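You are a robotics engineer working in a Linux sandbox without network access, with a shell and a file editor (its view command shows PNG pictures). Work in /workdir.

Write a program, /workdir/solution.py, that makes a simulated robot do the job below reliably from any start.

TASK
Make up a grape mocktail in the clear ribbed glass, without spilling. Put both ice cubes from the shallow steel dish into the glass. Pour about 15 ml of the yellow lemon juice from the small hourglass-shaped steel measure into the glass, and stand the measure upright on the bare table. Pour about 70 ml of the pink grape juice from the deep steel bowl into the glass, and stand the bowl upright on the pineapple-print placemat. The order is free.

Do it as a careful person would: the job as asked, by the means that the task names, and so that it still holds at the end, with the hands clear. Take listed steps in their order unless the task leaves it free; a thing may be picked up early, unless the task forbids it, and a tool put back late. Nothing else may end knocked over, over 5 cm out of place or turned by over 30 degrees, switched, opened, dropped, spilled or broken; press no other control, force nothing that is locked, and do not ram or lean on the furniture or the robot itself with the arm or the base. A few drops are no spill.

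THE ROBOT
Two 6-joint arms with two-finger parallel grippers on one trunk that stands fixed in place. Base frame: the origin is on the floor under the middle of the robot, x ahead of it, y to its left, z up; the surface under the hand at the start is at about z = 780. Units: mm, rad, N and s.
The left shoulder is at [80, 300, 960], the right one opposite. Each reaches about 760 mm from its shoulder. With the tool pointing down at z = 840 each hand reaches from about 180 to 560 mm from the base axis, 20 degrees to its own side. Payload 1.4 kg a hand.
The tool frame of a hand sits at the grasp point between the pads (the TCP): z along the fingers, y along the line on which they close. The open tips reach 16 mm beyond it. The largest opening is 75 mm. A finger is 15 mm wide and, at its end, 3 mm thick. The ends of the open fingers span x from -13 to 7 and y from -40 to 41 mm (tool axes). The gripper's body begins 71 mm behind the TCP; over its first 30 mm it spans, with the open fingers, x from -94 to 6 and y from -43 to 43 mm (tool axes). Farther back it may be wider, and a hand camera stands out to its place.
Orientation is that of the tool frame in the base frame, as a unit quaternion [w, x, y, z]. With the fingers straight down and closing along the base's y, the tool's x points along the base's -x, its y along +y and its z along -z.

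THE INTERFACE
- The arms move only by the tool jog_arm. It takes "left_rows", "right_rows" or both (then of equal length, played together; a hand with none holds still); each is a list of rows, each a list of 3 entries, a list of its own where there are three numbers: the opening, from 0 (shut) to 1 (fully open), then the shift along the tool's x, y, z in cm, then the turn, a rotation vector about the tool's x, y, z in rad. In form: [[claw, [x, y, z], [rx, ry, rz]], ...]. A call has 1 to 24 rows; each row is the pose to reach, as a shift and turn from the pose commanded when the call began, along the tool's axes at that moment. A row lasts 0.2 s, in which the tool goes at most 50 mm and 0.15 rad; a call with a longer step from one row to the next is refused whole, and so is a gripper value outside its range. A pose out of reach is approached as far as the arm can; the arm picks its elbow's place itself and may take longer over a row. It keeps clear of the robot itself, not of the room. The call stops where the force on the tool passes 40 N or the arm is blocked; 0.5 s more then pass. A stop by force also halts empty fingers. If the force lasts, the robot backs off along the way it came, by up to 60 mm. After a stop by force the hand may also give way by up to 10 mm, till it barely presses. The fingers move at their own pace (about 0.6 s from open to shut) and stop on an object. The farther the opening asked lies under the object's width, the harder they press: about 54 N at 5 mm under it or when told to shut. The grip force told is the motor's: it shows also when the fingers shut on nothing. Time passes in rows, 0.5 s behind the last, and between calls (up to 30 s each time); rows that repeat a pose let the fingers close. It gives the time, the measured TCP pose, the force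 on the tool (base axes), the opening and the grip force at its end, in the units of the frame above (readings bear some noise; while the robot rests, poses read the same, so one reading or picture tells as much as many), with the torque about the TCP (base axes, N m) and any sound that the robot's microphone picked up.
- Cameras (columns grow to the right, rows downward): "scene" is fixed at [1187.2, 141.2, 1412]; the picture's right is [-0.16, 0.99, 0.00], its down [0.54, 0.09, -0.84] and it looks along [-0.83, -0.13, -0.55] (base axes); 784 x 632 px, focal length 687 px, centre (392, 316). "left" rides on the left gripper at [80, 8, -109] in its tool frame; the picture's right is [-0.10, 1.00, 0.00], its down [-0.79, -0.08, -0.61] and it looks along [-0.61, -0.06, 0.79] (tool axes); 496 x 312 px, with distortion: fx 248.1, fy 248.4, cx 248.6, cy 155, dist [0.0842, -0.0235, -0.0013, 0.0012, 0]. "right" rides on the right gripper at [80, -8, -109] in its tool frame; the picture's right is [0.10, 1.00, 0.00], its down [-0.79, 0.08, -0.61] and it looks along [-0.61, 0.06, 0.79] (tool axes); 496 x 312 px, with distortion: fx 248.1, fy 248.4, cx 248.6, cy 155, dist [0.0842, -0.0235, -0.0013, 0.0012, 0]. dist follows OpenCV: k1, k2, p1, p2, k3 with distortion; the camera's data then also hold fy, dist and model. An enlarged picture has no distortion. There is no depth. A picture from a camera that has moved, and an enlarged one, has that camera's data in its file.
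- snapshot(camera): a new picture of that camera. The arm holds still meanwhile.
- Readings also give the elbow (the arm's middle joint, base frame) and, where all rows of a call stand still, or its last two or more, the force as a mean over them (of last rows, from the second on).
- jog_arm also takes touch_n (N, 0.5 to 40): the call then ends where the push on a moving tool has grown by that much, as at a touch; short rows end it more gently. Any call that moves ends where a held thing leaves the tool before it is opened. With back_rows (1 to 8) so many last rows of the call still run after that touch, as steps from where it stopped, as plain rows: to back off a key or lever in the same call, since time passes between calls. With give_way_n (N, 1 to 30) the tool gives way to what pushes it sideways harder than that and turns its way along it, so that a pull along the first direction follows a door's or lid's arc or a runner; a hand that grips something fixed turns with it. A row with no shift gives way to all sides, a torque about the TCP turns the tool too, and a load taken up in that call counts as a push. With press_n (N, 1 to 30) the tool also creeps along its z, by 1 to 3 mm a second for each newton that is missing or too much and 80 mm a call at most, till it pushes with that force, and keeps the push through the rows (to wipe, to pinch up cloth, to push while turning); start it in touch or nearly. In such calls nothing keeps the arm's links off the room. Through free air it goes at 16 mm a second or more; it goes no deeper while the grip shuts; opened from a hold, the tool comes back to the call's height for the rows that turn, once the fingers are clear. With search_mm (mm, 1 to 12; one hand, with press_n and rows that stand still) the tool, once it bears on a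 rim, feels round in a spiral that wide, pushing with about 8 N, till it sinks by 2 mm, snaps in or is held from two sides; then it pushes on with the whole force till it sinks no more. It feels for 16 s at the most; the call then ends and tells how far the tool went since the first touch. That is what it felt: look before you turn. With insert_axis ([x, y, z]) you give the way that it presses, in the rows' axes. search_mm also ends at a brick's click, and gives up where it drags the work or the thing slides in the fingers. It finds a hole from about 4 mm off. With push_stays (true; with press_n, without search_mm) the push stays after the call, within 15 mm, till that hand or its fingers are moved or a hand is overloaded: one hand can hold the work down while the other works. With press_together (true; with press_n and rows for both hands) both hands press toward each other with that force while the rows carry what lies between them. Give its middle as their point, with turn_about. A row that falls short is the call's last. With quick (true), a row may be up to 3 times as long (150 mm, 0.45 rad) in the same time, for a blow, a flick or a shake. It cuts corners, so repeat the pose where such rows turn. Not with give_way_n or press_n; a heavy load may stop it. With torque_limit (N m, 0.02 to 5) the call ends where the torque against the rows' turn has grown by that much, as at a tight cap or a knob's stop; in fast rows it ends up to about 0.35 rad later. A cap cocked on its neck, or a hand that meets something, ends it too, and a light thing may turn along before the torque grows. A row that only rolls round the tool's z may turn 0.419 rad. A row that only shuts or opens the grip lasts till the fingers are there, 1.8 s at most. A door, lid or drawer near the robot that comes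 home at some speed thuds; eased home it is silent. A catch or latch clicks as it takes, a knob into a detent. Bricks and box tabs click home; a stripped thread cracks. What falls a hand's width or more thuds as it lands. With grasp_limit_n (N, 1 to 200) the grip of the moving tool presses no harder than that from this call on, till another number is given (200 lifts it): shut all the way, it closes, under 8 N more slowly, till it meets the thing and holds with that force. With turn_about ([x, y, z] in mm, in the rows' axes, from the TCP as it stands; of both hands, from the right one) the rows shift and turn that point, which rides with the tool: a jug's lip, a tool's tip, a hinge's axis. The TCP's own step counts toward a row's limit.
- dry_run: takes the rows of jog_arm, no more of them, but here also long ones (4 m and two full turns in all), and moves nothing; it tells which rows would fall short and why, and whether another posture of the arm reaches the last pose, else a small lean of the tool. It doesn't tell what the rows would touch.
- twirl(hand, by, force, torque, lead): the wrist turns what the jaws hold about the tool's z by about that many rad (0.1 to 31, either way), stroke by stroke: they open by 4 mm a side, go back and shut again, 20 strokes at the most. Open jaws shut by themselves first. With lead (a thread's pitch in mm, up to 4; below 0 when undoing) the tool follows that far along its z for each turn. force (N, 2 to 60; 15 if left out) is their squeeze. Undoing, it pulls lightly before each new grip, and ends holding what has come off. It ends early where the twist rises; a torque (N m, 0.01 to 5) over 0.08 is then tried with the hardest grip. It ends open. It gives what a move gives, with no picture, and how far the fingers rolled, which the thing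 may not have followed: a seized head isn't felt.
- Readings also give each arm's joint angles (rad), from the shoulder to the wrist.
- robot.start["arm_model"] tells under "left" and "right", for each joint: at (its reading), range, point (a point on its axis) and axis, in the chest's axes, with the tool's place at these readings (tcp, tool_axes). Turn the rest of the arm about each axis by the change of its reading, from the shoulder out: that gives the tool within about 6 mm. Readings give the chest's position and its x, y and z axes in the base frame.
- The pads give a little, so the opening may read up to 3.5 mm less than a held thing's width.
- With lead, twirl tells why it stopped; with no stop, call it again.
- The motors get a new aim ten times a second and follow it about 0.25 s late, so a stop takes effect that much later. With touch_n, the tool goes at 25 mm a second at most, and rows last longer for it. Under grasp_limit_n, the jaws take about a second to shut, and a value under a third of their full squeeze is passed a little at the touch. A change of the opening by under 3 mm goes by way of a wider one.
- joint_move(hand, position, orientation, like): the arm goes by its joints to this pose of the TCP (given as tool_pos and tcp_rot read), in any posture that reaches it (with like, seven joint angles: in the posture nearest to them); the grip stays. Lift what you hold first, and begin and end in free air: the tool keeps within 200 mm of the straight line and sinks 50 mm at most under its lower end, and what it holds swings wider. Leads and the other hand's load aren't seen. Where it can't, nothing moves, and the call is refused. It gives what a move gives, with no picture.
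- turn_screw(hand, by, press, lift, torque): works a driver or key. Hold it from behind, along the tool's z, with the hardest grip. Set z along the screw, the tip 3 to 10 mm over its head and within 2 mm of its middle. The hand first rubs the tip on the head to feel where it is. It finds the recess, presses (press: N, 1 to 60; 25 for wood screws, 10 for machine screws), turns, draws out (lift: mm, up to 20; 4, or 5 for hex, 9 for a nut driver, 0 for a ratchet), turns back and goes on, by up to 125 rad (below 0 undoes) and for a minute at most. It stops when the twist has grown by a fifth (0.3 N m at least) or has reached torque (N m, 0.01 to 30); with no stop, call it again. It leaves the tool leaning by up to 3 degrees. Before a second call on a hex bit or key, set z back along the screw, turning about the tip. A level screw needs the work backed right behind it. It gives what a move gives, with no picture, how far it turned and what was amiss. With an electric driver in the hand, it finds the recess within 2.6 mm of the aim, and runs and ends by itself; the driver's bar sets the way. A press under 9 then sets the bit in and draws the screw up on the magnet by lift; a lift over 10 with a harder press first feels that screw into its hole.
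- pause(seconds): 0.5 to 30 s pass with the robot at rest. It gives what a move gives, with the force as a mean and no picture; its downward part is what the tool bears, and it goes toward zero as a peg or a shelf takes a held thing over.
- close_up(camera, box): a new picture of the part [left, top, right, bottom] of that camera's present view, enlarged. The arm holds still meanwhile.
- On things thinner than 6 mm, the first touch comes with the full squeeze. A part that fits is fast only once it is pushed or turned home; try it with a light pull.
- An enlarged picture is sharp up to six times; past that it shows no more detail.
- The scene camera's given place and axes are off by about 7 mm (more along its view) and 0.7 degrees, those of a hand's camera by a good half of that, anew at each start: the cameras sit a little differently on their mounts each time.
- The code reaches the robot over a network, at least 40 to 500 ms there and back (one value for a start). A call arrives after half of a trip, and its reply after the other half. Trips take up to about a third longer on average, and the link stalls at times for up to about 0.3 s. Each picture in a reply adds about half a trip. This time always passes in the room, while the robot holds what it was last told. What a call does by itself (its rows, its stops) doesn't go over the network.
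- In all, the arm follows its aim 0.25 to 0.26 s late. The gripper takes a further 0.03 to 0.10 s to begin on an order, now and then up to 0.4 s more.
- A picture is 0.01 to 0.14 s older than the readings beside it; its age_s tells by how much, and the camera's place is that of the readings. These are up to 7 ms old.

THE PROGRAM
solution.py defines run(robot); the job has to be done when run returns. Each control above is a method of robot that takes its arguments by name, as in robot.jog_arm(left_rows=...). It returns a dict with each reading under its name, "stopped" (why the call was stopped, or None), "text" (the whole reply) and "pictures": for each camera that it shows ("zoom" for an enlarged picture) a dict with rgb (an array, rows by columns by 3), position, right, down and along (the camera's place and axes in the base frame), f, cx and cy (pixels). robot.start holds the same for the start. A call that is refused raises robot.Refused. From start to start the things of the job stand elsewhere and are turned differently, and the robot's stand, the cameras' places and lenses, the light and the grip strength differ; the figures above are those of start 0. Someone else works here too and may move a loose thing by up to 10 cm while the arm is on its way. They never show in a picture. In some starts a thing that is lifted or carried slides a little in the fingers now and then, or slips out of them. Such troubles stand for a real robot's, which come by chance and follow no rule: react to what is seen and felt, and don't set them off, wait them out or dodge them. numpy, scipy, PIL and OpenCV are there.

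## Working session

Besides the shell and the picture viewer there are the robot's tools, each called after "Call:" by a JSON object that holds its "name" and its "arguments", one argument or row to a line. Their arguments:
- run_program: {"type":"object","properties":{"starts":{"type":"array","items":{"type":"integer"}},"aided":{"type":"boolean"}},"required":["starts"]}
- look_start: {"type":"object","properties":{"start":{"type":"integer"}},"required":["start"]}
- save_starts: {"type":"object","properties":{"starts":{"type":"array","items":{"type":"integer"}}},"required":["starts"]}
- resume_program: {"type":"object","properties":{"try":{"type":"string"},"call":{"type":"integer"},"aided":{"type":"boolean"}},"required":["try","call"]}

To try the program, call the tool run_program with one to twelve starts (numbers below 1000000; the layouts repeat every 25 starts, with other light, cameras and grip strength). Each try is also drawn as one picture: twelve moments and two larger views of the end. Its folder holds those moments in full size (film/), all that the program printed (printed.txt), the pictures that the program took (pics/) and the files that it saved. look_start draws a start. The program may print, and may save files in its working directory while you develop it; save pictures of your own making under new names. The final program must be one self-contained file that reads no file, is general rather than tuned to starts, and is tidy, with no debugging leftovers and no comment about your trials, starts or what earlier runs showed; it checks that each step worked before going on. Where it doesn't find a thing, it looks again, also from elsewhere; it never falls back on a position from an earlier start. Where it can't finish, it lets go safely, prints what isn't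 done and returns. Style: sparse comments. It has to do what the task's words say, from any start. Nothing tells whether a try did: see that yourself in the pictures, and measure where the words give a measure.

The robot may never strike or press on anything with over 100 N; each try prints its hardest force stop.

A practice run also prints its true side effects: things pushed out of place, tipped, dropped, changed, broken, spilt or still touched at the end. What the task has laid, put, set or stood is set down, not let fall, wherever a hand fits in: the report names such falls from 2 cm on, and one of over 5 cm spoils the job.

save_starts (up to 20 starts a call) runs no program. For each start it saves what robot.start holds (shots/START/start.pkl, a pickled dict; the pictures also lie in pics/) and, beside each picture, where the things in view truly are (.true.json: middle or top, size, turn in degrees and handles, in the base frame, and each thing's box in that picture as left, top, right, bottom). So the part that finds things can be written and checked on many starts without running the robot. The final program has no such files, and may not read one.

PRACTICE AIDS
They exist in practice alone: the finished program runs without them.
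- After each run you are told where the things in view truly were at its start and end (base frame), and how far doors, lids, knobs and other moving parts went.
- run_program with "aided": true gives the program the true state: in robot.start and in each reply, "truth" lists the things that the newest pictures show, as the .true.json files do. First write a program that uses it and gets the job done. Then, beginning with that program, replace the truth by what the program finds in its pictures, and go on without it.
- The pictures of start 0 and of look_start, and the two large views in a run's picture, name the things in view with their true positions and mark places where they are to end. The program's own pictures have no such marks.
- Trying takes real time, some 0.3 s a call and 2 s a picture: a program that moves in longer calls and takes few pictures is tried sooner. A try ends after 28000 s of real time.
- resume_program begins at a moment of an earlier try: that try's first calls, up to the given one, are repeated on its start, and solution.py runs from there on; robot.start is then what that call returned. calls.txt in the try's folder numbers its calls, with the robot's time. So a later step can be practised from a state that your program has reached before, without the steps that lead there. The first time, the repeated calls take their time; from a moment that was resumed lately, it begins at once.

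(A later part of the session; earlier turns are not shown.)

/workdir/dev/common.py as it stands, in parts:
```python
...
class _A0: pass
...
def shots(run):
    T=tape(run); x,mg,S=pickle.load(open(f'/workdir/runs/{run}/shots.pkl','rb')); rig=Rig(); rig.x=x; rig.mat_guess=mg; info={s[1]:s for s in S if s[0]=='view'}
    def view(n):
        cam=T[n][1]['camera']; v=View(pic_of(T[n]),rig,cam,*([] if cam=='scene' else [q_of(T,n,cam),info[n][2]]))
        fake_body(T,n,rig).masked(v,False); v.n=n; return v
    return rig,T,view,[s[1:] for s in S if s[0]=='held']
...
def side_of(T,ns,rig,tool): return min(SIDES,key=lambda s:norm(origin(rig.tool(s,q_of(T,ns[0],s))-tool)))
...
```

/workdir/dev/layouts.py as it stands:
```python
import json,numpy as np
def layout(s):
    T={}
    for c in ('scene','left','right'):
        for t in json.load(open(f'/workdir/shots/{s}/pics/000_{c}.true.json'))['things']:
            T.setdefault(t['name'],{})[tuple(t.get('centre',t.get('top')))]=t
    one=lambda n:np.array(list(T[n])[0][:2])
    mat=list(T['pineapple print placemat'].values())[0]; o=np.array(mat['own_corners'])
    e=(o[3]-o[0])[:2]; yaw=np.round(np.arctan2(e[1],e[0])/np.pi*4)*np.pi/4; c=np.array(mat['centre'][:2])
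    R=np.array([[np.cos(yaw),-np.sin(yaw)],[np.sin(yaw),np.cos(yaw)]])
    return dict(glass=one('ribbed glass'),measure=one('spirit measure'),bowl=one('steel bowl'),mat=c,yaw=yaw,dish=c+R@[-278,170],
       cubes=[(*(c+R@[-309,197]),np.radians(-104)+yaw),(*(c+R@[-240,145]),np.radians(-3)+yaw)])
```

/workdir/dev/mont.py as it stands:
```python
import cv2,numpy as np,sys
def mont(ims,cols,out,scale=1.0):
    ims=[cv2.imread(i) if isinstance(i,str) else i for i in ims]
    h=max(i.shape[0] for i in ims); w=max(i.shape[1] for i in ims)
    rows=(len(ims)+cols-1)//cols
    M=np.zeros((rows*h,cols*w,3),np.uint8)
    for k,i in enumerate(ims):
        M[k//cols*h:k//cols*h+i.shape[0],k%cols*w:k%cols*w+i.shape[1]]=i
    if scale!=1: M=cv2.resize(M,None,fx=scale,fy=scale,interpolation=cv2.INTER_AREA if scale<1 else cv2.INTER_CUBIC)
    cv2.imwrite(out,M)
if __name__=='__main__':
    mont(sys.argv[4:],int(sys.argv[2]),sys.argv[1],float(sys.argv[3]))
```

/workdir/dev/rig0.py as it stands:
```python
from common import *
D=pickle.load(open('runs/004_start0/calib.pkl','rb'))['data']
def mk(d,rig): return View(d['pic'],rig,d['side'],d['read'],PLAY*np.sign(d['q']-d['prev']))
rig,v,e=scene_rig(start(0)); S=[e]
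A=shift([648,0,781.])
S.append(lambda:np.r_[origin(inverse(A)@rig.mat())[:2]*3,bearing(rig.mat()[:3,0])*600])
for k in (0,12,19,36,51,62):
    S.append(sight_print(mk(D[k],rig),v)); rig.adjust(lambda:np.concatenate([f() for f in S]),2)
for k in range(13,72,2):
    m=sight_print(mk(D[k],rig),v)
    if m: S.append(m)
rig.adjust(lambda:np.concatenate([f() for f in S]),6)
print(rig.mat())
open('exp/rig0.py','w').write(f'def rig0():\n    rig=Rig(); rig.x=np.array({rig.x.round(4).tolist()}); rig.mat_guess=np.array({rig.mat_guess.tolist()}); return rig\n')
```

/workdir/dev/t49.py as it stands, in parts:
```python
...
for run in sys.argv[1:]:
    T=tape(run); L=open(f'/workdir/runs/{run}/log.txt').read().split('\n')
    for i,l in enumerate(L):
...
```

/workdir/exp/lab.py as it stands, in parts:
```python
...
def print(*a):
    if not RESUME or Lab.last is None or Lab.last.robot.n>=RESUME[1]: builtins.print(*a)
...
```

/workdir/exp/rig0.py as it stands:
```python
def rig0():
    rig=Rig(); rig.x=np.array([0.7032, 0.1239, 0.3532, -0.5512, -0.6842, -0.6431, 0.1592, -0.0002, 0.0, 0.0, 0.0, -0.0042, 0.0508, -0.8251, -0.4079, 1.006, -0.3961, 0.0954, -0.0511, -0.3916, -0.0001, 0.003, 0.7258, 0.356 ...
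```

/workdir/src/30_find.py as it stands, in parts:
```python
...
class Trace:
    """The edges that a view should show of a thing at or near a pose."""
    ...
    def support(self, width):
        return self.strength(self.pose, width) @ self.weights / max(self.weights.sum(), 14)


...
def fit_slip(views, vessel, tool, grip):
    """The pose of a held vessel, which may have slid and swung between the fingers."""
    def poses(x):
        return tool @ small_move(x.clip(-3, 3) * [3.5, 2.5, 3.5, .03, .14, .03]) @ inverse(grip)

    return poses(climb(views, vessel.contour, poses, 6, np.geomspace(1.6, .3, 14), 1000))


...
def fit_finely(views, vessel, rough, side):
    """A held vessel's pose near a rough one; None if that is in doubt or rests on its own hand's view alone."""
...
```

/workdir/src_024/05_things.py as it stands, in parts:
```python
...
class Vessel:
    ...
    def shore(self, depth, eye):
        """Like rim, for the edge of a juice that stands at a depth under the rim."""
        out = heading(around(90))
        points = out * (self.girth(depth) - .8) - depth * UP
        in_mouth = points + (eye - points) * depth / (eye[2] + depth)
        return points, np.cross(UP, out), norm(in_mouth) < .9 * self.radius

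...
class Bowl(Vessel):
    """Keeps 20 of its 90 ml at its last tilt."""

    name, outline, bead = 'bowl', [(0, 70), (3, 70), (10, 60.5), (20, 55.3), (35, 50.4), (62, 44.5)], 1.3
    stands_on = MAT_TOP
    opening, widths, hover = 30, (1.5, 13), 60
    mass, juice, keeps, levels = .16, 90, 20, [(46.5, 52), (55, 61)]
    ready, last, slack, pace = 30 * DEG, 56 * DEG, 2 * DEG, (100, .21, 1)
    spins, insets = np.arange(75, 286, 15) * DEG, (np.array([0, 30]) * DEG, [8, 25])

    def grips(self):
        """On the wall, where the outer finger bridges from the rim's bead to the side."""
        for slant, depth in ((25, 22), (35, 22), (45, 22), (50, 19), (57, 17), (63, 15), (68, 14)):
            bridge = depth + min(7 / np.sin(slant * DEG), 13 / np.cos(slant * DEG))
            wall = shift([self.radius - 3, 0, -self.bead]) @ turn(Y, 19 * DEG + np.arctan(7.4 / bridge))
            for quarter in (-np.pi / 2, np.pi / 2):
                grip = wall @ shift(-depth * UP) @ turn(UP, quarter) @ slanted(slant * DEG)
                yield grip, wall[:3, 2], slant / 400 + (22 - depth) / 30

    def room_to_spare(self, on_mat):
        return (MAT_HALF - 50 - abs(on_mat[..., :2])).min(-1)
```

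View /workdir/view/a.png

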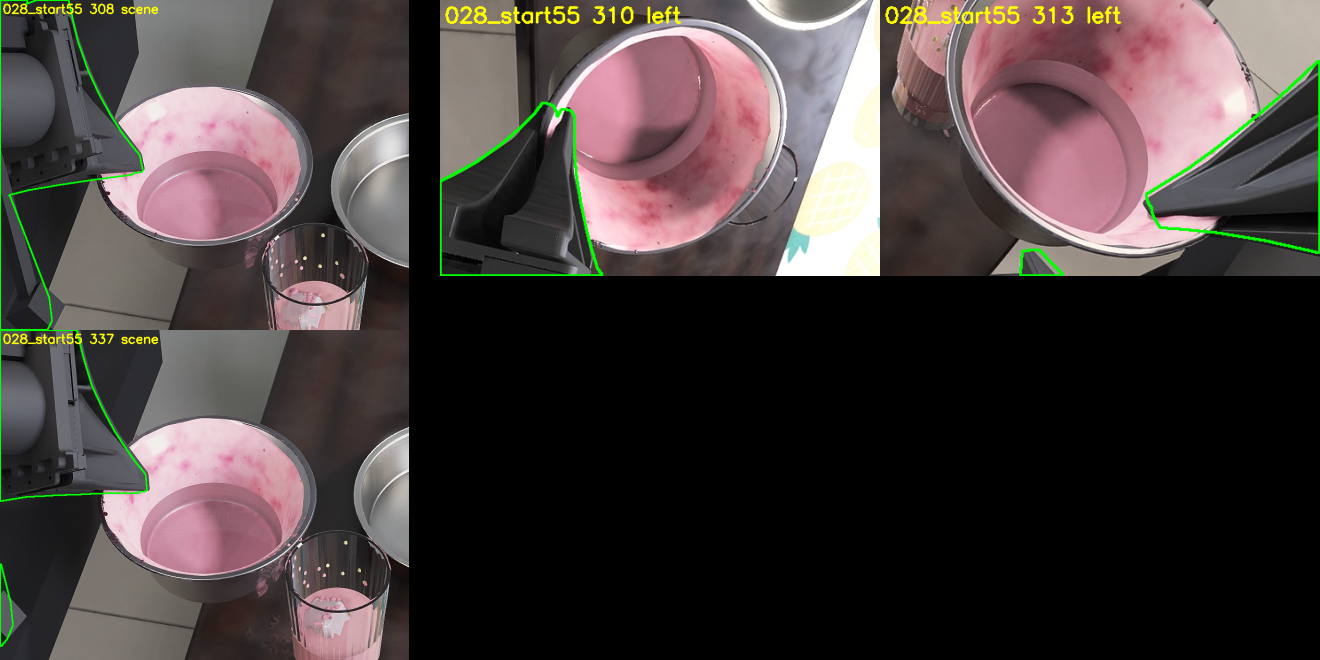

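```bash
cd /workdir && cat exp/log.py | head -120; cat dev/common.py; cat dev/amounts.py; ls dev
```

```text
# ---- development only: log ----
import time as _time, traceback as _tb, pickle
np.set_printoptions(precision=1,suppress=True,linewidth=200)
_J=[]; _LOG=[]; _SHOTS=[]
def _log(*a):
    r=_J[0].body.robot
    if not _LOG: _LOG.append(open('log.txt','w'))
    print(f'{r.n:4} {r.clock:5.0f}',*a,file=_LOG[0],flush=True)
def _true(name):
    return [(t['centre'],t['tilt']) for t in _J[0].body.robot.truth or [] if name.split()[-1] in t['name'] and 'grape' not in t['name']]
def _spy(cls,name,after=None,before=None):
    f=getattr(cls,name) if cls else globals()[name]
    def g(*a,**k):
        if before: before(*a,**k)
        try: out=f(*a,**k)
        except Exception as e:
            if not hasattr(e,'logged'):
                e.logged=1; _log('!!',name,type(e).__name__,e,[f.name for f in _tb.extract_tb(e.__traceback__) if f.name!='g'])
                if isinstance(e,Trouble): print(_J[0].body.robot.n,'!!',name,str(e)[:110])
            raise
        if after: after(out,*a,**k)
        return out
    setattr(cls,name,g) if cls else globals().__setitem__(name,g)
_spy(Job,'__init__',lambda o,s,r:(_J.clear(),_J.append(s),_LOG.clear(),_SHOTS.clear()))
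for _n in ('take_cube','drop_cube','take','pour','stand','add_ice','add_juice'):
    _spy(Job,_n,None,lambda s,*a,_n=_n,**k:_log('==',_n,getattr(a[0],'name','') if a else ''))
_spy(Job,'plan_take',lambda o,s,v:_log('plan',o[0].side,'grip',origin(o[1]),'axis',o[1][:3,2]*10))
_spy(Job,'come_above',lambda o,s,p:_log('above',o[0],len(o[1]),s.arm.side,s.arm.q))
def _held(o,s,**k): _log('HELD',place(o,[0,0,-s.held.height/2]),'tilt',round(lean(o)/DEG,1),'true',_true(s.held.name),'change',origin(s._g@inverse(s.grip)),turn_of(s._g@inverse(s.grip))/DEG,'opening',s.arm.opening,'dz %.0f'%origin(s.grip-s.first_grip)[2])
_spy(Job,'regard',_held,lambda s,**k:setattr(s,'_g',s.grip))
_spy(Arm,'grip',lambda o,s,op,**k:_log('grip',round(op),'->',s.opening,'miss',origin(s.tool())-origin(s.rig.tool(s.side,s.goal))))
_spy(Body,'calibrate',lambda o,s:_log('calibrated chi',round((s.rig.x**2).sum()),len(s.overview)))
_spy(Body,'look_from_elsewhere',lambda o,s,arm,*a:_log('  elsewhere',arm.side,o))
_spy(Scout,'locate',lambda o,s,v:_log('locate',v.name,v.at,_true(v.name)))
_spy(Scout,'search',None,lambda s,v:_log('search',v.name))
_spy(Scout,'stray_cubes',None,lambda s,v:_log('stray',v))
_spy(None,'fit_standing',lambda o,w,v,spot:_log('  fit',v.name,w.camera,w.n,o[0]-spot,'%.2f'%o[1],'shown %.1f'%w.sees(spot+v.ring()).mean()))
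_spy(None,'fit_slip',lambda o,views,v,tool,grip:_SHOTS.append(('held',[w.n for w in views],v.name,tool,grip)))
_spy(None,'fit_finely',lambda o,views,v,rough,side:_log('  fit_held',[(w.camera,w.n) for w in views],round(lean(rough)/DEG,1),o is not None))
_spy(None,'find_cubes',lambda o,w,*a:_log('  cubes',w.camera,w.n,[('%.2f'%c,origin(p)[:2].round().tolist()) for c,p in o[:3]],_true('cube')))
_spy(Scout,'sightings',lambda o,s,v,*a:_SHOTS.extend(('stands',w.n,v.name,at) for w,at in o))
def _shot(o,s,*a,**k): o.n=s.robot.n; _SHOTS.append(('view',o.n,o.q))
_spy(Body,'shoot',_shot)
_run0=run
def run(robot):
    t=_time.time()
    try:
        _run0(robot)
        g=_J[0].glass
        if g.at is not None: _J[0].body.shoot('scene',np.vstack([g.at+g.ring(),g.at-115*UP+150*heading(around(12))]))
    finally:
        _log('end',round(_time.time()-t)); pickle.dump((_J[0].rig.x,_J[0].rig.mat_guess,_SHOTS),open('shots.pkl','wb'))
_spy(None,'shore_support',lambda o,w,v,P,d:_log('  shore',w.camera,w.n,d,'%.2f'%o))
import sys,glob,pickle,json,time
sys.path.insert(0,'/workdir/dev')
for _f in sorted(glob.glob('/workdir/src/*.py')): exec(compile(open(_f).read(),_f,'exec'))
from layouts import layout
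def make_vessels(): return Glass(),Dish(),Measure(),Bowl()
from mont import mont
np.set_printoptions(precision=2,suppress=True,linewidth=200)
def start(s): return pickle.load(open(f'/workdir/shots/{s}/start.pkl','rb'))
def scene_rig(d):
    rig=Rig(); v=View(d['pictures']['scene'],rig,'scene'); rig.mat_guess=find_mat(v)
    for reach in (20,8,5):
        e=sight_mat_edges(v,reach); rig.adjust([e])
    return rig,v,e
def true_to_est(rig,L): return rig.mat()@inverse(shift([*L['mat'],MAT_TOP])@turn(UP,L['yaw']))
def bgr(a): return np.ascontiguousarray(np.uint8(np.clip(a,0,255))[...,::-1])
exec(open('/workdir/exp/rig0.py').read())
def loadpic(p):
    c=json.load(open(p+'.json')); c['rgb']=cv2.imread(p+'.png')[:,:,::-1].copy(); return c
def side_view(v,c,half,S,z0,z1):
    """picture resampled on the vertical plane through c that faces the camera"""
    d=unit((origin(v.pose())-c)*[1,1,0]); u=np.cross(UP,d)
    a,z=np.meshgrid(np.arange(-half,half,1/S),np.arange(z1,z0,-1/S))
    return v.flatten(c*[1,1,0]+a[...,None]*u+z[...,None]*UP)[0]
def draw(im,v,P,col=(0,0,255),S=1,o=(0,0)):
    for u in (v.project(P)+.5-o)*S-.5: cv2.circle(im,tuple(np.int32(np.round(u*16))),10,col,-1,cv2.LINE_AA,4)
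def tape(run):
    out=[]
    with open(f'/workdir/runs/{run}/tape.pkl','rb') as f:
        while True:
            try: out.append(pickle.load(f))
            except EOFError: return out
def pic_of(entry):
    p=list(entry[2]['pictures'].values())[0]; return dict(p,rgb=cv2.imdecode(p['rgb'],1))
def q_of(T,n,side):
    while side+'_joint angles' not in T[n][2]: n-=1
    j,s=T[n][2][side+'_joint angles'],SIDES[side]; return np.array([-s*j[0],j[1],j[3],j[4],-s*(j[5]-np.pi/2),-s*j[6]])
def view_of(T,n,rig):
    cam=T[n][1]['camera']; return View(pic_of(T[n]),rig,cam,*([] if cam=='scene' else [q_of(T,n,cam),actual_of(T,n,cam)]))
def survey(run):
    T=tape(run); x,mg,log=pickle.load(open(f'/workdir/runs/{run}/rig.pkl','rb')); rig=Rig(); rig.mat_guess=mg; out={}
    if glob.glob(f'/workdir/runs/{run}/x.pkl'): rig.x=pickle.load(open(f'/workdir/runs/{run}/x.pkl','rb'))
    for name,ns,qs,hs in log:
        out[name]=[]
        for n,q,h in zip(ns,qs,hs):
            v=view_of(T,n,rig); fake_body(T,n,rig).masked(v,False); out[name].append(v)
    return rig,out,T
def shown(v,W=392):
    im=bgr(v.rgb); c,_=cv2.findContours(np.uint8(v.free<FAR),cv2.RETR_LIST,cv2.CHAIN_APPROX_SIMPLE); cv2.drawContours(im,c,-1,(0,255,0),2); return im
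def sheet(ims,cols,path,W=392,H=316):
    rows=(len(ims)+cols-1)//cols; o=np.zeros((rows*H,cols*W,3),np.uint8)
    for i,im in enumerate(ims):
        k=min(W/im.shape[1],H/im.shape[0]); m=cv2.resize(im,(int(im.shape[1]*k),int(im.shape[0]*k)),interpolation=cv2.INTER_AREA); o[i//cols*H:i//cols*H+m.shape[0],i%cols*W:i%cols*W+m.shape[1]]=m
    cv2.imwrite(path,o)
class Replay:
    """feeds a tape's replies whatever is asked"""
    class Refused(Exception): pass
    def __init__(s,run):
        s.T=tape(run); s.n=0; s.start=s.un(s.T[0][2]); s.truth=s.start.get('truth'); s.clock=0
    def un(s,r): return dict(r,pictures={k:dict(p,rgb=cv2.imdecode(p['rgb'],1)) for k,p in r['pictures'].items()})
    def __getattr__(s,name):
        def call(**kw):
            s.n+=1
            if s.n>=len(s.T): raise EOFError
            assert s.T[s.n][0]==name,(s.n,s.T[s.n][0],name)
            if isinstance(s.T[s.n][2],str): raise s.Refused(s.T[s.n][2])
            r=s.un(s.T[s.n][2]); s.truth=r.get('truth') or s.truth; s.clock=r.get('clock',s.clock); return r
        return call
def aims_of(T):
    P={s:chain(s,q_of(T,0,s))[0] for s in SIDES}; out=[]
    for name,kw,r in T:
        for s in SIDES:
            if s+'_rows' in kw: c,p,w=kw[s+'_rows'][-1]; P[s]=P[s]@small_move(np.r_[np.array(p)*10,w])
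        out.append({s:solve(s,P[s]) for s in SIDES})
    return out
_A={}
def actual_of(T,n,s):
    if id(T) not in _A: _A[id(T)]=aims_of(T),T
    q=q_of(T,n,s); own=own_torque(s,q); return q+flex(own,STIFFNESS*(q-_A[id(T)][0][n][s]))-flex(own)
def sub(path,a,b):
    s=open(path).read(); assert s.count(a)==1,(path,a,s.count(a)); open(path,'w').write(s.replace(a,b))
class _A0: pass
def fake_body(T,n,rig):
    b=Body.__new__(Body); b.rig=rig; b.arms={}
    m=n
    while 'left_opening' not in T[m][2]: m-=1
    for s in SIDES:
        a=_A0(); a.side=s; a.q=q_of(T,n,s); a.opening=T[m][2][s+'_opening']; a.cargo=np.zeros((0,3)); a.tool=(lambda P:lambda:P)(rig.tool(s,a.q)); b.arms[s]=a
    return b
def shots(run):
    T=tape(run); x,mg,S=pickle.load(open(f'/workdir/runs/{run}/shots.pkl','rb')); rig=Rig(); rig.x=x; rig.mat_guess=mg; info={s[1]:s for s in S if s[0]=='view'}
    def view(n):
        cam=T[n][1]['camera']; v=View(pic_of(T[n]),rig,cam,*([] if cam=='scene' else [q_of(T,n,cam),info[n][2]]))
        fake_body(T,n,rig).masked(v,False); v.n=n; return v
    return rig,T,view,[s[1:] for s in S if s[0]=='held']
def true_of(T,ns,name):
    return next((t for n in ns for t in T[n][2].get('truth') or [] if name in t['name']),None)
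def crop(im,u,size=300,grow=.7):
    c=(u.min(0)+u.max(0))/2; h=np.ptp(u,axis=0).max()*grow; return cv2.resize(cv2.getRectSubPix(im,(int(2*h),)*2,tuple(c)),(size,size),interpolation=cv2.INTER_CUBIC)
def side_of(T,ns,rig,tool): return min(SIDES,key=lambda s:norm(origin(rig.tool(s,q_of(T,ns[0],s))-tool)))
def stands(run): return [s[1:] for s in pickle.load(open(f'/workdir/runs/{run}/shots.pkl','rb'))[2] if s[0]=='stands']
from common import *
PB=np.array([(0,68),(5,64),(10,59.5),(20,54.3),(30,50.8),(40,48.3),(50,46.3),(58,44),(61,39)],float).T; PM=np.array([(0,21),(52,8)],float).T
def vol(P,a,b): d=np.linspace(a,b,200); return np.pi*(np.interp(d,*P)**2).mean()*(b-a)/1e3
def prof(w,v,P,d): return np.array([Trace(w,partial(v.shore,x),P).support(.2) for x in d])
def top(d,s,a,b): m=(d>=a)&(d<=b); return d[m][s[m].argmax()],s[m].max()
for run in sys.argv[1:]:
    rig,T,view,H=shots(run); S=stands(run); line=run
    for v,d,PV in ((Measure(),np.arange(5,48,.25),PM),(Bowl(),np.arange(40,61,.25),PB)):
        hs=[h for h in H if h[1]==v.name]; tilted=[h[0][0] for h in hs if lean(h[2]@inverse(h[3]))>.8]
        if not tilted: line+=f' {v.name} NOT POURED'; continue
        L=[(n,shift(at)) for n,name,at in S if name==v.name]
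        before=[x for x in L if x[0]<tilted[0]][:4]; after=[x for x in L if x[0]>tilted[-1]][-3:]
        for ns,name,tool,grip in hs[-1:]:
            if v.name=='measure': R=fit_slip([view(n) for n in ns],v,tool,grip); after+=[(n,R) for n in ns]
        res=[]
        for group,rng in ((before,(1.5,6)),(after,(7,18))):
            o=[]
            for n,P in group:
                w=view(n); s=prof(w,v,P,d)
                if v.name=='measure': o.append(top(d,s,0,99))
                elif w.camera=='scene': ring=top(d,s,42,45)[0]; x,c=top(d,s,ring+rng[0],ring+rng[1]); o.append((x-ring+44,c))
            o=[x for x,c in o if c>.3]; res.append(np.median(o) if o else np.nan)
        line+=f' | {v.name} {res[0]:.1f}->{res[1]:.1f} = {vol(PV,*res):.1f} ml'
    print(line,flush=True)
amounts.py
cam.py
common.py
ed.py
ends.py
ends2.py
fake.py
feas.py
fitarm.py
geo.py
handpose.py
kin0.py
layouts.py
lg.sh
lin.pkl
lint.py
list.py
mat.png
mattex.py
mont.py
plat.py
pours.py
rig0.py
shape.py
sum.py
t1.py
t10.py
t11.py
t12.py
t13.py
t14.py
t15.py
t16.py
t17.py
t18.py
t19.py
t2.py
t20.py
t21.py
t22.py
t23.py
t24.py
t25.py
t26.py
t27.py
t28.py
t29.py
t3.py
t30.py
t31.py
t32.py
t33.py
t34.py
t35.py
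t36.py
t37.py
t38.py
t39.py
t4.py
t40.py
t41.py
t42.py
t43.py
t44.py
t45.py
t46.py
t47.py
t48.py
t49.py
t5.py
t50.py
t6.py
t7.py
t8.py
t9.py
v.py
vol.py
```

```bash
cd /workdir && export OMP_NUM_THREADS=1; cat > dev/t51.py <<'E'
from common import *
import re
d=np.arange(40,62,.5); rows=[]; names=[]
for run in sys.argv[1:]:
    try: rig,T,view,H=shots(run)
    except Exception as e: print(run,e); continue
    L=open(f'/workdir/runs/{run}/log.txt').read(); v=Bowl()
    for n in sorted({int(m) for m in re.findall(r'shore \w+ (\d+) \(46',L)}):
        ns,name,tool,grip=[h for h in H if h[0][-1]<n][-1]
        views=[view(k) for k in ns]; R=fit_slip(views,v,tool,grip); F=fit_finely(views,v,R,side_of(T,ns,rig,tool)); P=R if F is None else F
        w=view(n); rows.append([Trace(w,partial(v.shore,x),P).support(.4) for x in d]); names.append(f'{run} {n} {w.camera} after')
    # before: the first held look of the bowl
    hs=[h for h in H if h[1]=='bowl']
    if hs:
        ns,name,tool,grip=hs[0]; views=[view(k) for k in ns]; R=fit_slip(views,v,tool,grip); F=fit_finely(views,v,R,side_of(T,ns,rig,tool)); P=R if F is None else F
        for w in views[:1]:
            rows.append([Trace(w,partial(v.shore,x),P).support(.4) for x in d]); names.append(f'{run} {w.n} {w.camera} before')
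pickle.dump((d,np.array(rows),names),open('/workdir/dev/shore.pkl','wb'))
o=sorted(range(len(names)),key=lambda i:names[i].split()[-1]); A=np.array(rows)[o]
im=cv2.applyColorMap(np.uint8(cv2.resize(A.clip(0,1)*255,None,fx=16,fy=13,interpolation=0)),cv2.COLORMAP_VIRIDIS)
im=np.hstack([im,np.zeros((len(im),300,3),np.uint8)]); im=np.vstack([im,np.zeros((20,im.shape[1],3),np.uint8)])
for k,i in enumerate(o): cv2.putText(im,names[i],(len(d)*16+3,k*13+11),0,.42,(255,255,255))
for k in range(0,len(d),4): cv2.putText(im,'%d'%d[k],(k*16,len(im)-4),0,.42,(255,255,255))
cv2.imwrite('/workdir/view/a.png',im)
E
time python dev/t51.py $(ls runs | grep -E '^02[478]')
```

```text
real	1m27.565s
user	1m24.397s
sys	0m5.457s
```

View /workdir/view/a.png

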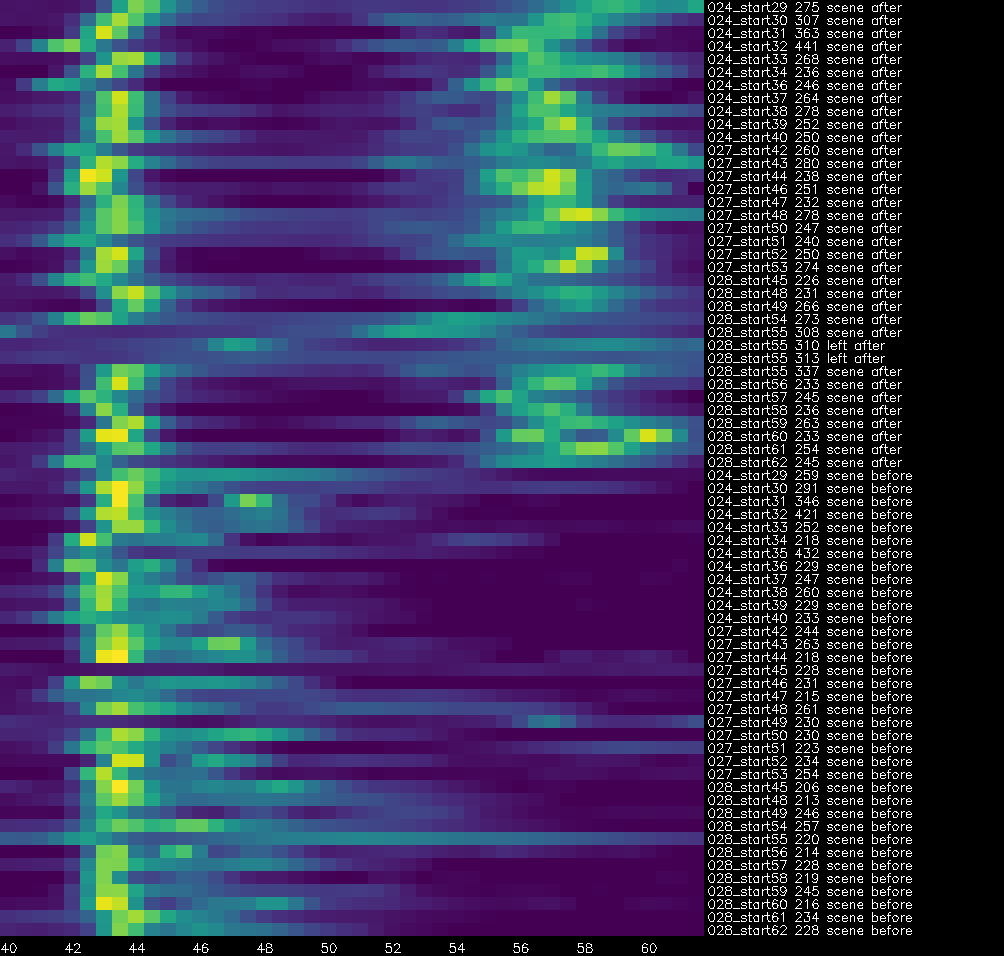

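```bash
cd /workdir && cp -r src src_028 && sed -i 's/\[(46.5, 52), (55, 61)\]/[(46.5, 50.5), (53.5, 61)]/' src/05_things.py && grep -n "53.5" src/05_things.py; cat src/00_base.py src/10_kin.py src/50_arm.py
```

```text
99:    mass, juice, keeps, levels = .16, 90, 20, [(46.5, 50.5), (53.5, 61)]
"""Grape mocktail: two ice cubes, then lemon juice, then grape juice go into the ribbed glass.

Lengths are in mm, angles in rad, volumes in ml. A pose is a 4x4 matrix in the table's frame,
which is the base frame as corrected by sighting the placemat with all three cameras.
"""
from contextlib import suppress
from functools import partial

import cv2
import numpy as np
from scipy.ndimage import maximum_filter
from scipy.optimize import least_squares
from scipy.spatial.transform import Rotation

DEG = np.pi / 180
X, Y, UP = np.eye(3)
TABLE = 780.0
MAT_TOP = TABLE + 1
MAT_HALF = np.array([180.0, 260.0])
CUBE, CUBE_HEIGHT, DISH_FLOOR = 24.0, 21.0, TABLE + 2


class Trouble(Exception):
    """A step cannot go on as planned."""


class Moved(Trouble):
    """Something is no longer where it was seen."""


# Geometry

def norm(v):
    return np.linalg.norm(v, axis=-1)


def unit(v):
    return v / norm(v)[..., None]


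def heading(angle):
    return np.stack([np.cos(angle), np.sin(angle), np.zeros_like(angle)], -1)


def bearing(v):
    return np.arctan2(v[..., 1], v[..., 0])


def wrap(angle, period=2 * np.pi):
    return (angle + period / 2) % period - period / 2


def around(n):
    return np.arange(n) * 2 * np.pi / n


def combinations(*axes):
    return [a.ravel() for a in np.meshgrid(*axes, indexing='ij')]


def joined(*groups):
    return [np.concatenate(arrays) for arrays in zip(*groups)]


def shift(v):
    v = np.asarray(v, float)
    T = np.tile(np.eye(4), v.shape[:-1] + (1, 1))
    T[..., :3, 3] = v
    return T


def turn(axis, angle=1.0):
    v = np.asarray(axis, float) * np.asarray(angle, float)[..., None]
    T = np.tile(np.eye(4), v.shape[:-1] + (1, 1))
    T[..., :3, :3] = Rotation.from_rotvec(v.reshape(-1, 3)).as_matrix().reshape(v.shape + (3,))
    return T


def turn_of(T):
    return Rotation.from_matrix(T[..., :3, :3].reshape(-1, 3, 3)).as_rotvec().reshape(T.shape[:-2] + (3,))


def origin(T):
    return T[..., :3, 3]


def inverse(T):
    return np.linalg.inv(T)


def place(T, points):
    return np.asarray(points, float) @ np.swapaxes(T[..., :3, :3], -1, -2) + (
        T[..., None, :3, 3] if np.ndim(points) > 1 else origin(T))


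def level_turn(T):
    """The turn about the vertical that leaves only the lean of a pose."""
    return np.arctan2(T[1, 0] - T[0, 1], T[0, 0] + T[1, 1])


def lean(T):
    return np.arccos(np.clip(T[..., 2, 2], -1, 1))


def between(a, b, n):
    return a + np.linspace(0, 1, n).reshape((n,) + (1,) * np.ndim(a)) * (b - a)


# The arms. Joints: yaw, shoulder, elbow, wrist pitch, wrist swing, roll.

SIDES = {'left': 1.0, 'right': -1.0}
UPPER, FORE, BEND, LINK, HAND, CRANK = 264.0, 252.3, 0.2403, 74.0, 166.4, 44.0
LOW = np.array([-2.58, -1.535, 0.42, -1.535, -1.50, -2.059])
HIGH = np.array([2.58, 2.059, 3.054, 1.535, 1.50, 2.059])
STEADY_ELBOW = .85
LINK_MASS = np.array([1.2, 0.85, 0.45, 0.35, 0.6])
STIFFNESS = np.array([80, 80, 80, 10, 10, 10])
WOBBLE = np.array([.06, .015, .03, .04, .04, .02]) * DEG


def root(side):
    return np.array([60.0, 300.0 * SIDES[side], 960.0])


def chain(side, q):
    """Tool pose, and a point on each joint's axis with that axis, of an ideal arm."""
    out = heading(q[..., 0])
    across = np.cross(UP, out)

    def way(a):
        return np.sin(a)[..., None] * out + np.cos(a)[..., None] * UP

    pitch = q[..., 1] + q[..., 2] + q[..., 3]
    shoulder = root(side) + 20 * out
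    elbow = shoulder + UPPER * way(q[..., 1])
    wrist = elbow + FORE * way(q[..., 1] + q[..., 2] - BEND)
    knuckle = wrist + LINK * way(pitch)
    T = (shift(knuckle) @ turn(UP, q[..., 0]) @ turn(Y, pitch) @ turn(X, q[..., 4]) @ turn(UP, q[..., 5])
         @ shift([CRANK, 0, HAND]))
    points = np.stack([shoulder - 20 * out, shoulder, elbow, wrist, knuckle, knuckle], -2)
    axes = np.stack([UP + 0 * out, across, across, across, way(pitch + np.pi / 2), T[..., :3, 2]], -2)
    return T, points, axes


def solve(side, T):
    """Joints of an ideal arm for tool poses; NaN where out of reach."""
    k = place(T, [-CRANK, 0, -HAND]) - root(side)
    yaw = bearing(k)
    M = turn(UP, -yaw) @ T
    pitch = np.arctan2(M[..., 0, 2], M[..., 2, 2]) % (2 * np.pi)
    r = norm(k[..., :2]) - 20 - LINK * np.sin(pitch)
    z = k[..., 2] - LINK * np.cos(pitch)
    c = (r * r + z * z - UPPER ** 2 - FORE ** 2) / (2 * UPPER * FORE)
    bend = np.arccos(np.where(abs(c) <= 1, c, np.nan))
    lift = np.arctan2(r, z) - np.arctan2(FORE * np.sin(bend), UPPER + FORE * c)
    return np.stack([yaw, lift, bend + BEND, pitch - lift - bend - BEND,
                     -np.arcsin(np.clip(M[..., 1, 2], -1, 1)), np.arctan2(M[..., 1, 0], M[..., 1, 1])], -1)


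def leeway(q):
    return np.nan_to_num(np.minimum(q - LOW, HIGH - q).min(-1), nan=-9.0)


def weight_torque(points, axes, where, mass):
    return (np.cross(where[..., None, :] - points, -0.00981 * mass * UP) * axes).sum(-1)


def own_torque(side, q):
    T, P, axes = chain(side, q)
    middles = [(P[..., i, :] + P[..., i + 1, :]) / 2 for i in (1, 2, 3, 4)] + [P[..., 4, :] + 60 * T[..., :3, 2]]
    return sum(weight_torque(P, axes, c, m) * (np.arange(6) <= i + 1)
               for i, (c, m) in enumerate(zip(middles, LINK_MASS)))


def flex(weight, rub=0.0):
    """How far the joints give and shift in their gears under the torques of weight and friction (N m)."""
    return .06 * (weight + rub) / STIFFNESS + .184 * DEG * np.tanh((weight + .24 * rub) / .086)


def small_move(v):
    return shift(v[..., :3]) @ turn(v[..., 3:])


class Rig:
    """How the real arms and cameras differ from their readings, and where the placemat lies."""

    ARM = {'foot': [4.5, 3.5, 3.5, .12 * DEG, .4 * DEG, .1 * DEG],
           'zero': np.array([.8, .7, .6, 2.3, 1.8, 2.2]) * DEG,
           'mount': [3.5, 3, 5.5, .3 * DEG, .3 * DEG, .3 * DEG]}
    SHARED = {'scene': [6, 6, 10, .5 * DEG, .5 * DEG, .5 * DEG],
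              'mat': [50, 50, 0, 0, 0, 5 * DEG],
              'trunk': [.5 * DEG, 1.5 * DEG, .6 * DEG]}

    def __init__(self):
        spreads = dict(self.SHARED, **{s + k: v for s in SIDES for k, v in self.ARM.items()})
        ends = np.cumsum([len(v) for v in spreads.values()])
        self.part = {k: slice(e - len(v), e) for (k, v), e in zip(spreads.items(), ends)}
        self.spread = np.concatenate(list(spreads.values()))
        self.x = np.zeros(len(self.spread))
        self.mat_guess = np.eye(4)

    def __getitem__(self, name):
        return self.x[self.part[name]] * self.spread[self.part[name]]

    def mat(self):
        return self.mat_guess @ small_move(self['mat'])

    def stand(self, side):
        foot = root(side) - 110 * UP
        middle = foot * [1, 0, 1]
        return (shift(middle) @ turn(self['trunk']) @ shift(foot - middle) @ small_move(self[side + 'foot'])
                @ shift(-foot))

    def error(self, side, q):
        return self[side + 'zero'] + flex(own_torque(side, np.nan_to_num(q)))

    def tool(self, side, q):
        return self.stand(side) @ chain(side, q + self.error(side, q))[0]

    def joints(self, side, T):
        q = solve(side, inverse(self.stand(side)) @ T)
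        return q - self.error(side, q - self.error(side, q))

    def adjust(self, sights, rounds=3):
        """Robust Gauss-Newton on the sights' misses (in standard deviations); gives the strain that remains."""
        def misses():
            return np.concatenate([sight() for sight in sights])

        for _ in range(rounds):
            r, columns = misses(), []
            for i in range(len(self.x)):
                self.x[i] += 1e-3
                columns.append((misses() - r) * 1e3 if self.spread[i] else 0 * r)
                self.x[i] -= 1e-3
            J = np.array(columns)
            weighted = J / np.maximum(abs(r) / max(.7, np.percentile(abs(r), 93)), 1) ** 2
            self.x -= np.linalg.solve(weighted @ J.T + np.eye(len(self.x)), weighted @ r + self.x)
        return norm(np.r_[misses(), self.x])

    def explains(self, sights):
        return norm(self.x) < 11 and all(np.mean(sight() ** 2) < 1 for sight in sights)


# Moving

FRICTION = np.array([.0045, .012, .008, .007, .007, .0055])
FREE, CARRY, CREEP = (190, .6, 1), (110, .4, 3), (55, .25, 2)


class Arm:
    """Plays joint paths as rows, leading each joint by its friction and by its droop under a load."""

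    def __init__(self, robot, rig, side):
        self.robot, self.rig, self.side = robot, rig, side
        self.take(robot.start)
        self.aim, self.goal, self.claw = self.q, self.q, self.opening
        self.drift, self.trim = np.zeros((2, 6))
        self.carry()

    def carry(self, cargo=(), mass=0.0):
        self.cargo, self.mass = np.reshape(cargo, (-1, 3)), mass

    def take(self, reply):
        j, s = reply[self.side + '_joint angles'], SIDES[self.side]
        self.q = np.array([-s * j[0], j[1], j[3], j[4], -s * (j[5] - np.pi / 2), -s * j[6]])
        self.opening = reply[self.side + '_opening']

    def actual(self):
        """The joints' readings, with what the load and friction add to their flex."""
        own, droop = own_torque(self.side, self.q), self.droop(self.q)
        return self.q + flex(own + STIFFNESS * droop, STIFFNESS * (self.q - self.aim - droop)) - flex(own)

    def tool(self):
        return self.rig.tool(self.side, self.actual())

    def droop(self, q):
        T, points, axes = chain(self.side, q)
        middle = self.cargo.sum(0) / max(len(self.cargo), 1)
        return weight_torque(points, axes, place(T, middle), self.mass) / STIFFNESS

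    def send(self, aims, **options):
        aims = np.vstack([self.aim, np.clip(aims, LOW - [0, 0, .1, 0, .02, 0], HIGH)])
        T = chain(self.side, aims)[0]
        steps = inverse(T[:-1]) @ T[1:]
        longest = 3 if options.get('quick') else 1
        splits = (np.maximum(norm(origin(steps)) / 47, norm(turn_of(steps)) / .14) / longest).astype(int) + 2
        aims = np.vstack([between(a, b, n)[1:] for a, b, n in zip(aims, aims[1:], splits)])
        for first in range(0, len(aims), 24):
            part = aims[first:first + 24]
            moves = inverse(chain(self.side, self.aim)[0]) @ chain(self.side, part)[0]
            rows = [[float(np.clip(self.claw / 75, 0, 1)), (origin(m) / 10).tolist(), turn_of(m).tolist()]
                    for m in moves]
            reply = self.robot.jog_arm(**{self.side + '_rows': rows}, **options)
            self.take(reply)
            self.aim = part[-1]
            if reply['stopped']:
                self.regain(reply[self.side + '_joint angles'])
                raise Trouble(f'the {self.side} arm was {reply["stopped"]}')

    def regain(self, like):
        """A stop leaves the commanded pose unknown; this commands the pose that the arm is in."""
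        self.aim, self.goal, self.trim = self.q - self.droop(self.q), self.q, np.zeros(6)
        T = chain(self.side, self.aim)[0]
        with suppress(self.robot.Refused):
            self.take(self.robot.joint_move(hand=self.side, position=origin(T).tolist(), like=list(like),
                                            orientation=np.roll(Rotation.from_matrix(T[:3, :3]).as_quat(), 1).tolist()))

    def lead(self, goals):
        aims = []
        for goal, droop in zip(goals, self.droop(goals)):
            self.drift = np.clip(self.drift + (goal - self.goal) / .002, -1, 1)
            self.trim = self.trim * np.exp(-abs(goal - self.goal).max() / .5)
            self.goal = goal
            aims.append(goal + FRICTION * self.drift - droop + self.trim)
        return np.array(aims)

    def follow(self, path, pace=FREE):
        path = np.vstack([self.goal, path])
        if leeway(path[1:]).min() < -.02:
            raise Trouble(f'a pose is out of reach of the {self.side} arm')
        T = chain(self.side, path)[0]
        steps = inverse(T[:-1]) @ T[1:]
        spans = np.max([norm(origin(steps)) / pace[0], norm(turn_of(steps)) / pace[1],
                        abs(np.diff(path, axis=0)).max(1) / max(1.5 * pace[1], .3)], 0)
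        clock = np.r_[0, np.cumsum(spans + 1e-6)] / .2
        ramp = pace[2]
        calls = int(clock[-1] / (23 - ramp)) + 1
        count = max(int(clock[-1] / calls) + 1 + ramp, 2)
        rate = np.minimum(np.minimum(np.arange(count), np.arange(count)[::-1]), ramp) + 1.0
        for call in range(calls):
            times = (call + np.cumsum(rate) / rate.sum()) * clock[-1] / calls
            goals = np.column_stack([np.interp(times, clock, joint) for joint in path.T])
            self.send(self.lead(goals), **({'quick': True} if pace[1] > .7 else {}))

    def line(self, T, pace=CREEP):
        start = self.rig.tool(self.side, self.goal)
        moves = between(np.zeros(6), np.r_[origin(inverse(start) @ T), turn_of(inverse(start) @ T)], 16)
        self.follow(self.rig.joints(self.side, start @ small_move(moves[1:])), pace)

    def settle(self, within=1.5):
        for _ in range(4):
            miss = inverse(self.tool()) @ self.rig.tool(self.side, self.goal)
            if norm(origin(miss)) < within and norm(turn_of(miss)) < within / 120:
                break
            error = self.goal - self.actual()
            wrong = abs(error) > [.001, .0015, .0015, .003, .003, .003]
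            onward = wrong & (error * self.drift > .7 * abs(error))
            self.trim = np.clip(self.trim + np.where(onward, .9, .4) * error * wrong, -.06, .06)
            self.drift = np.where(wrong, np.sign(error), self.drift)
            self.send(self.lead(np.array([self.goal])))

    def grip(self, opening, **options):
        self.claw = opening
        self.send([self.aim] * 2, **options)
```

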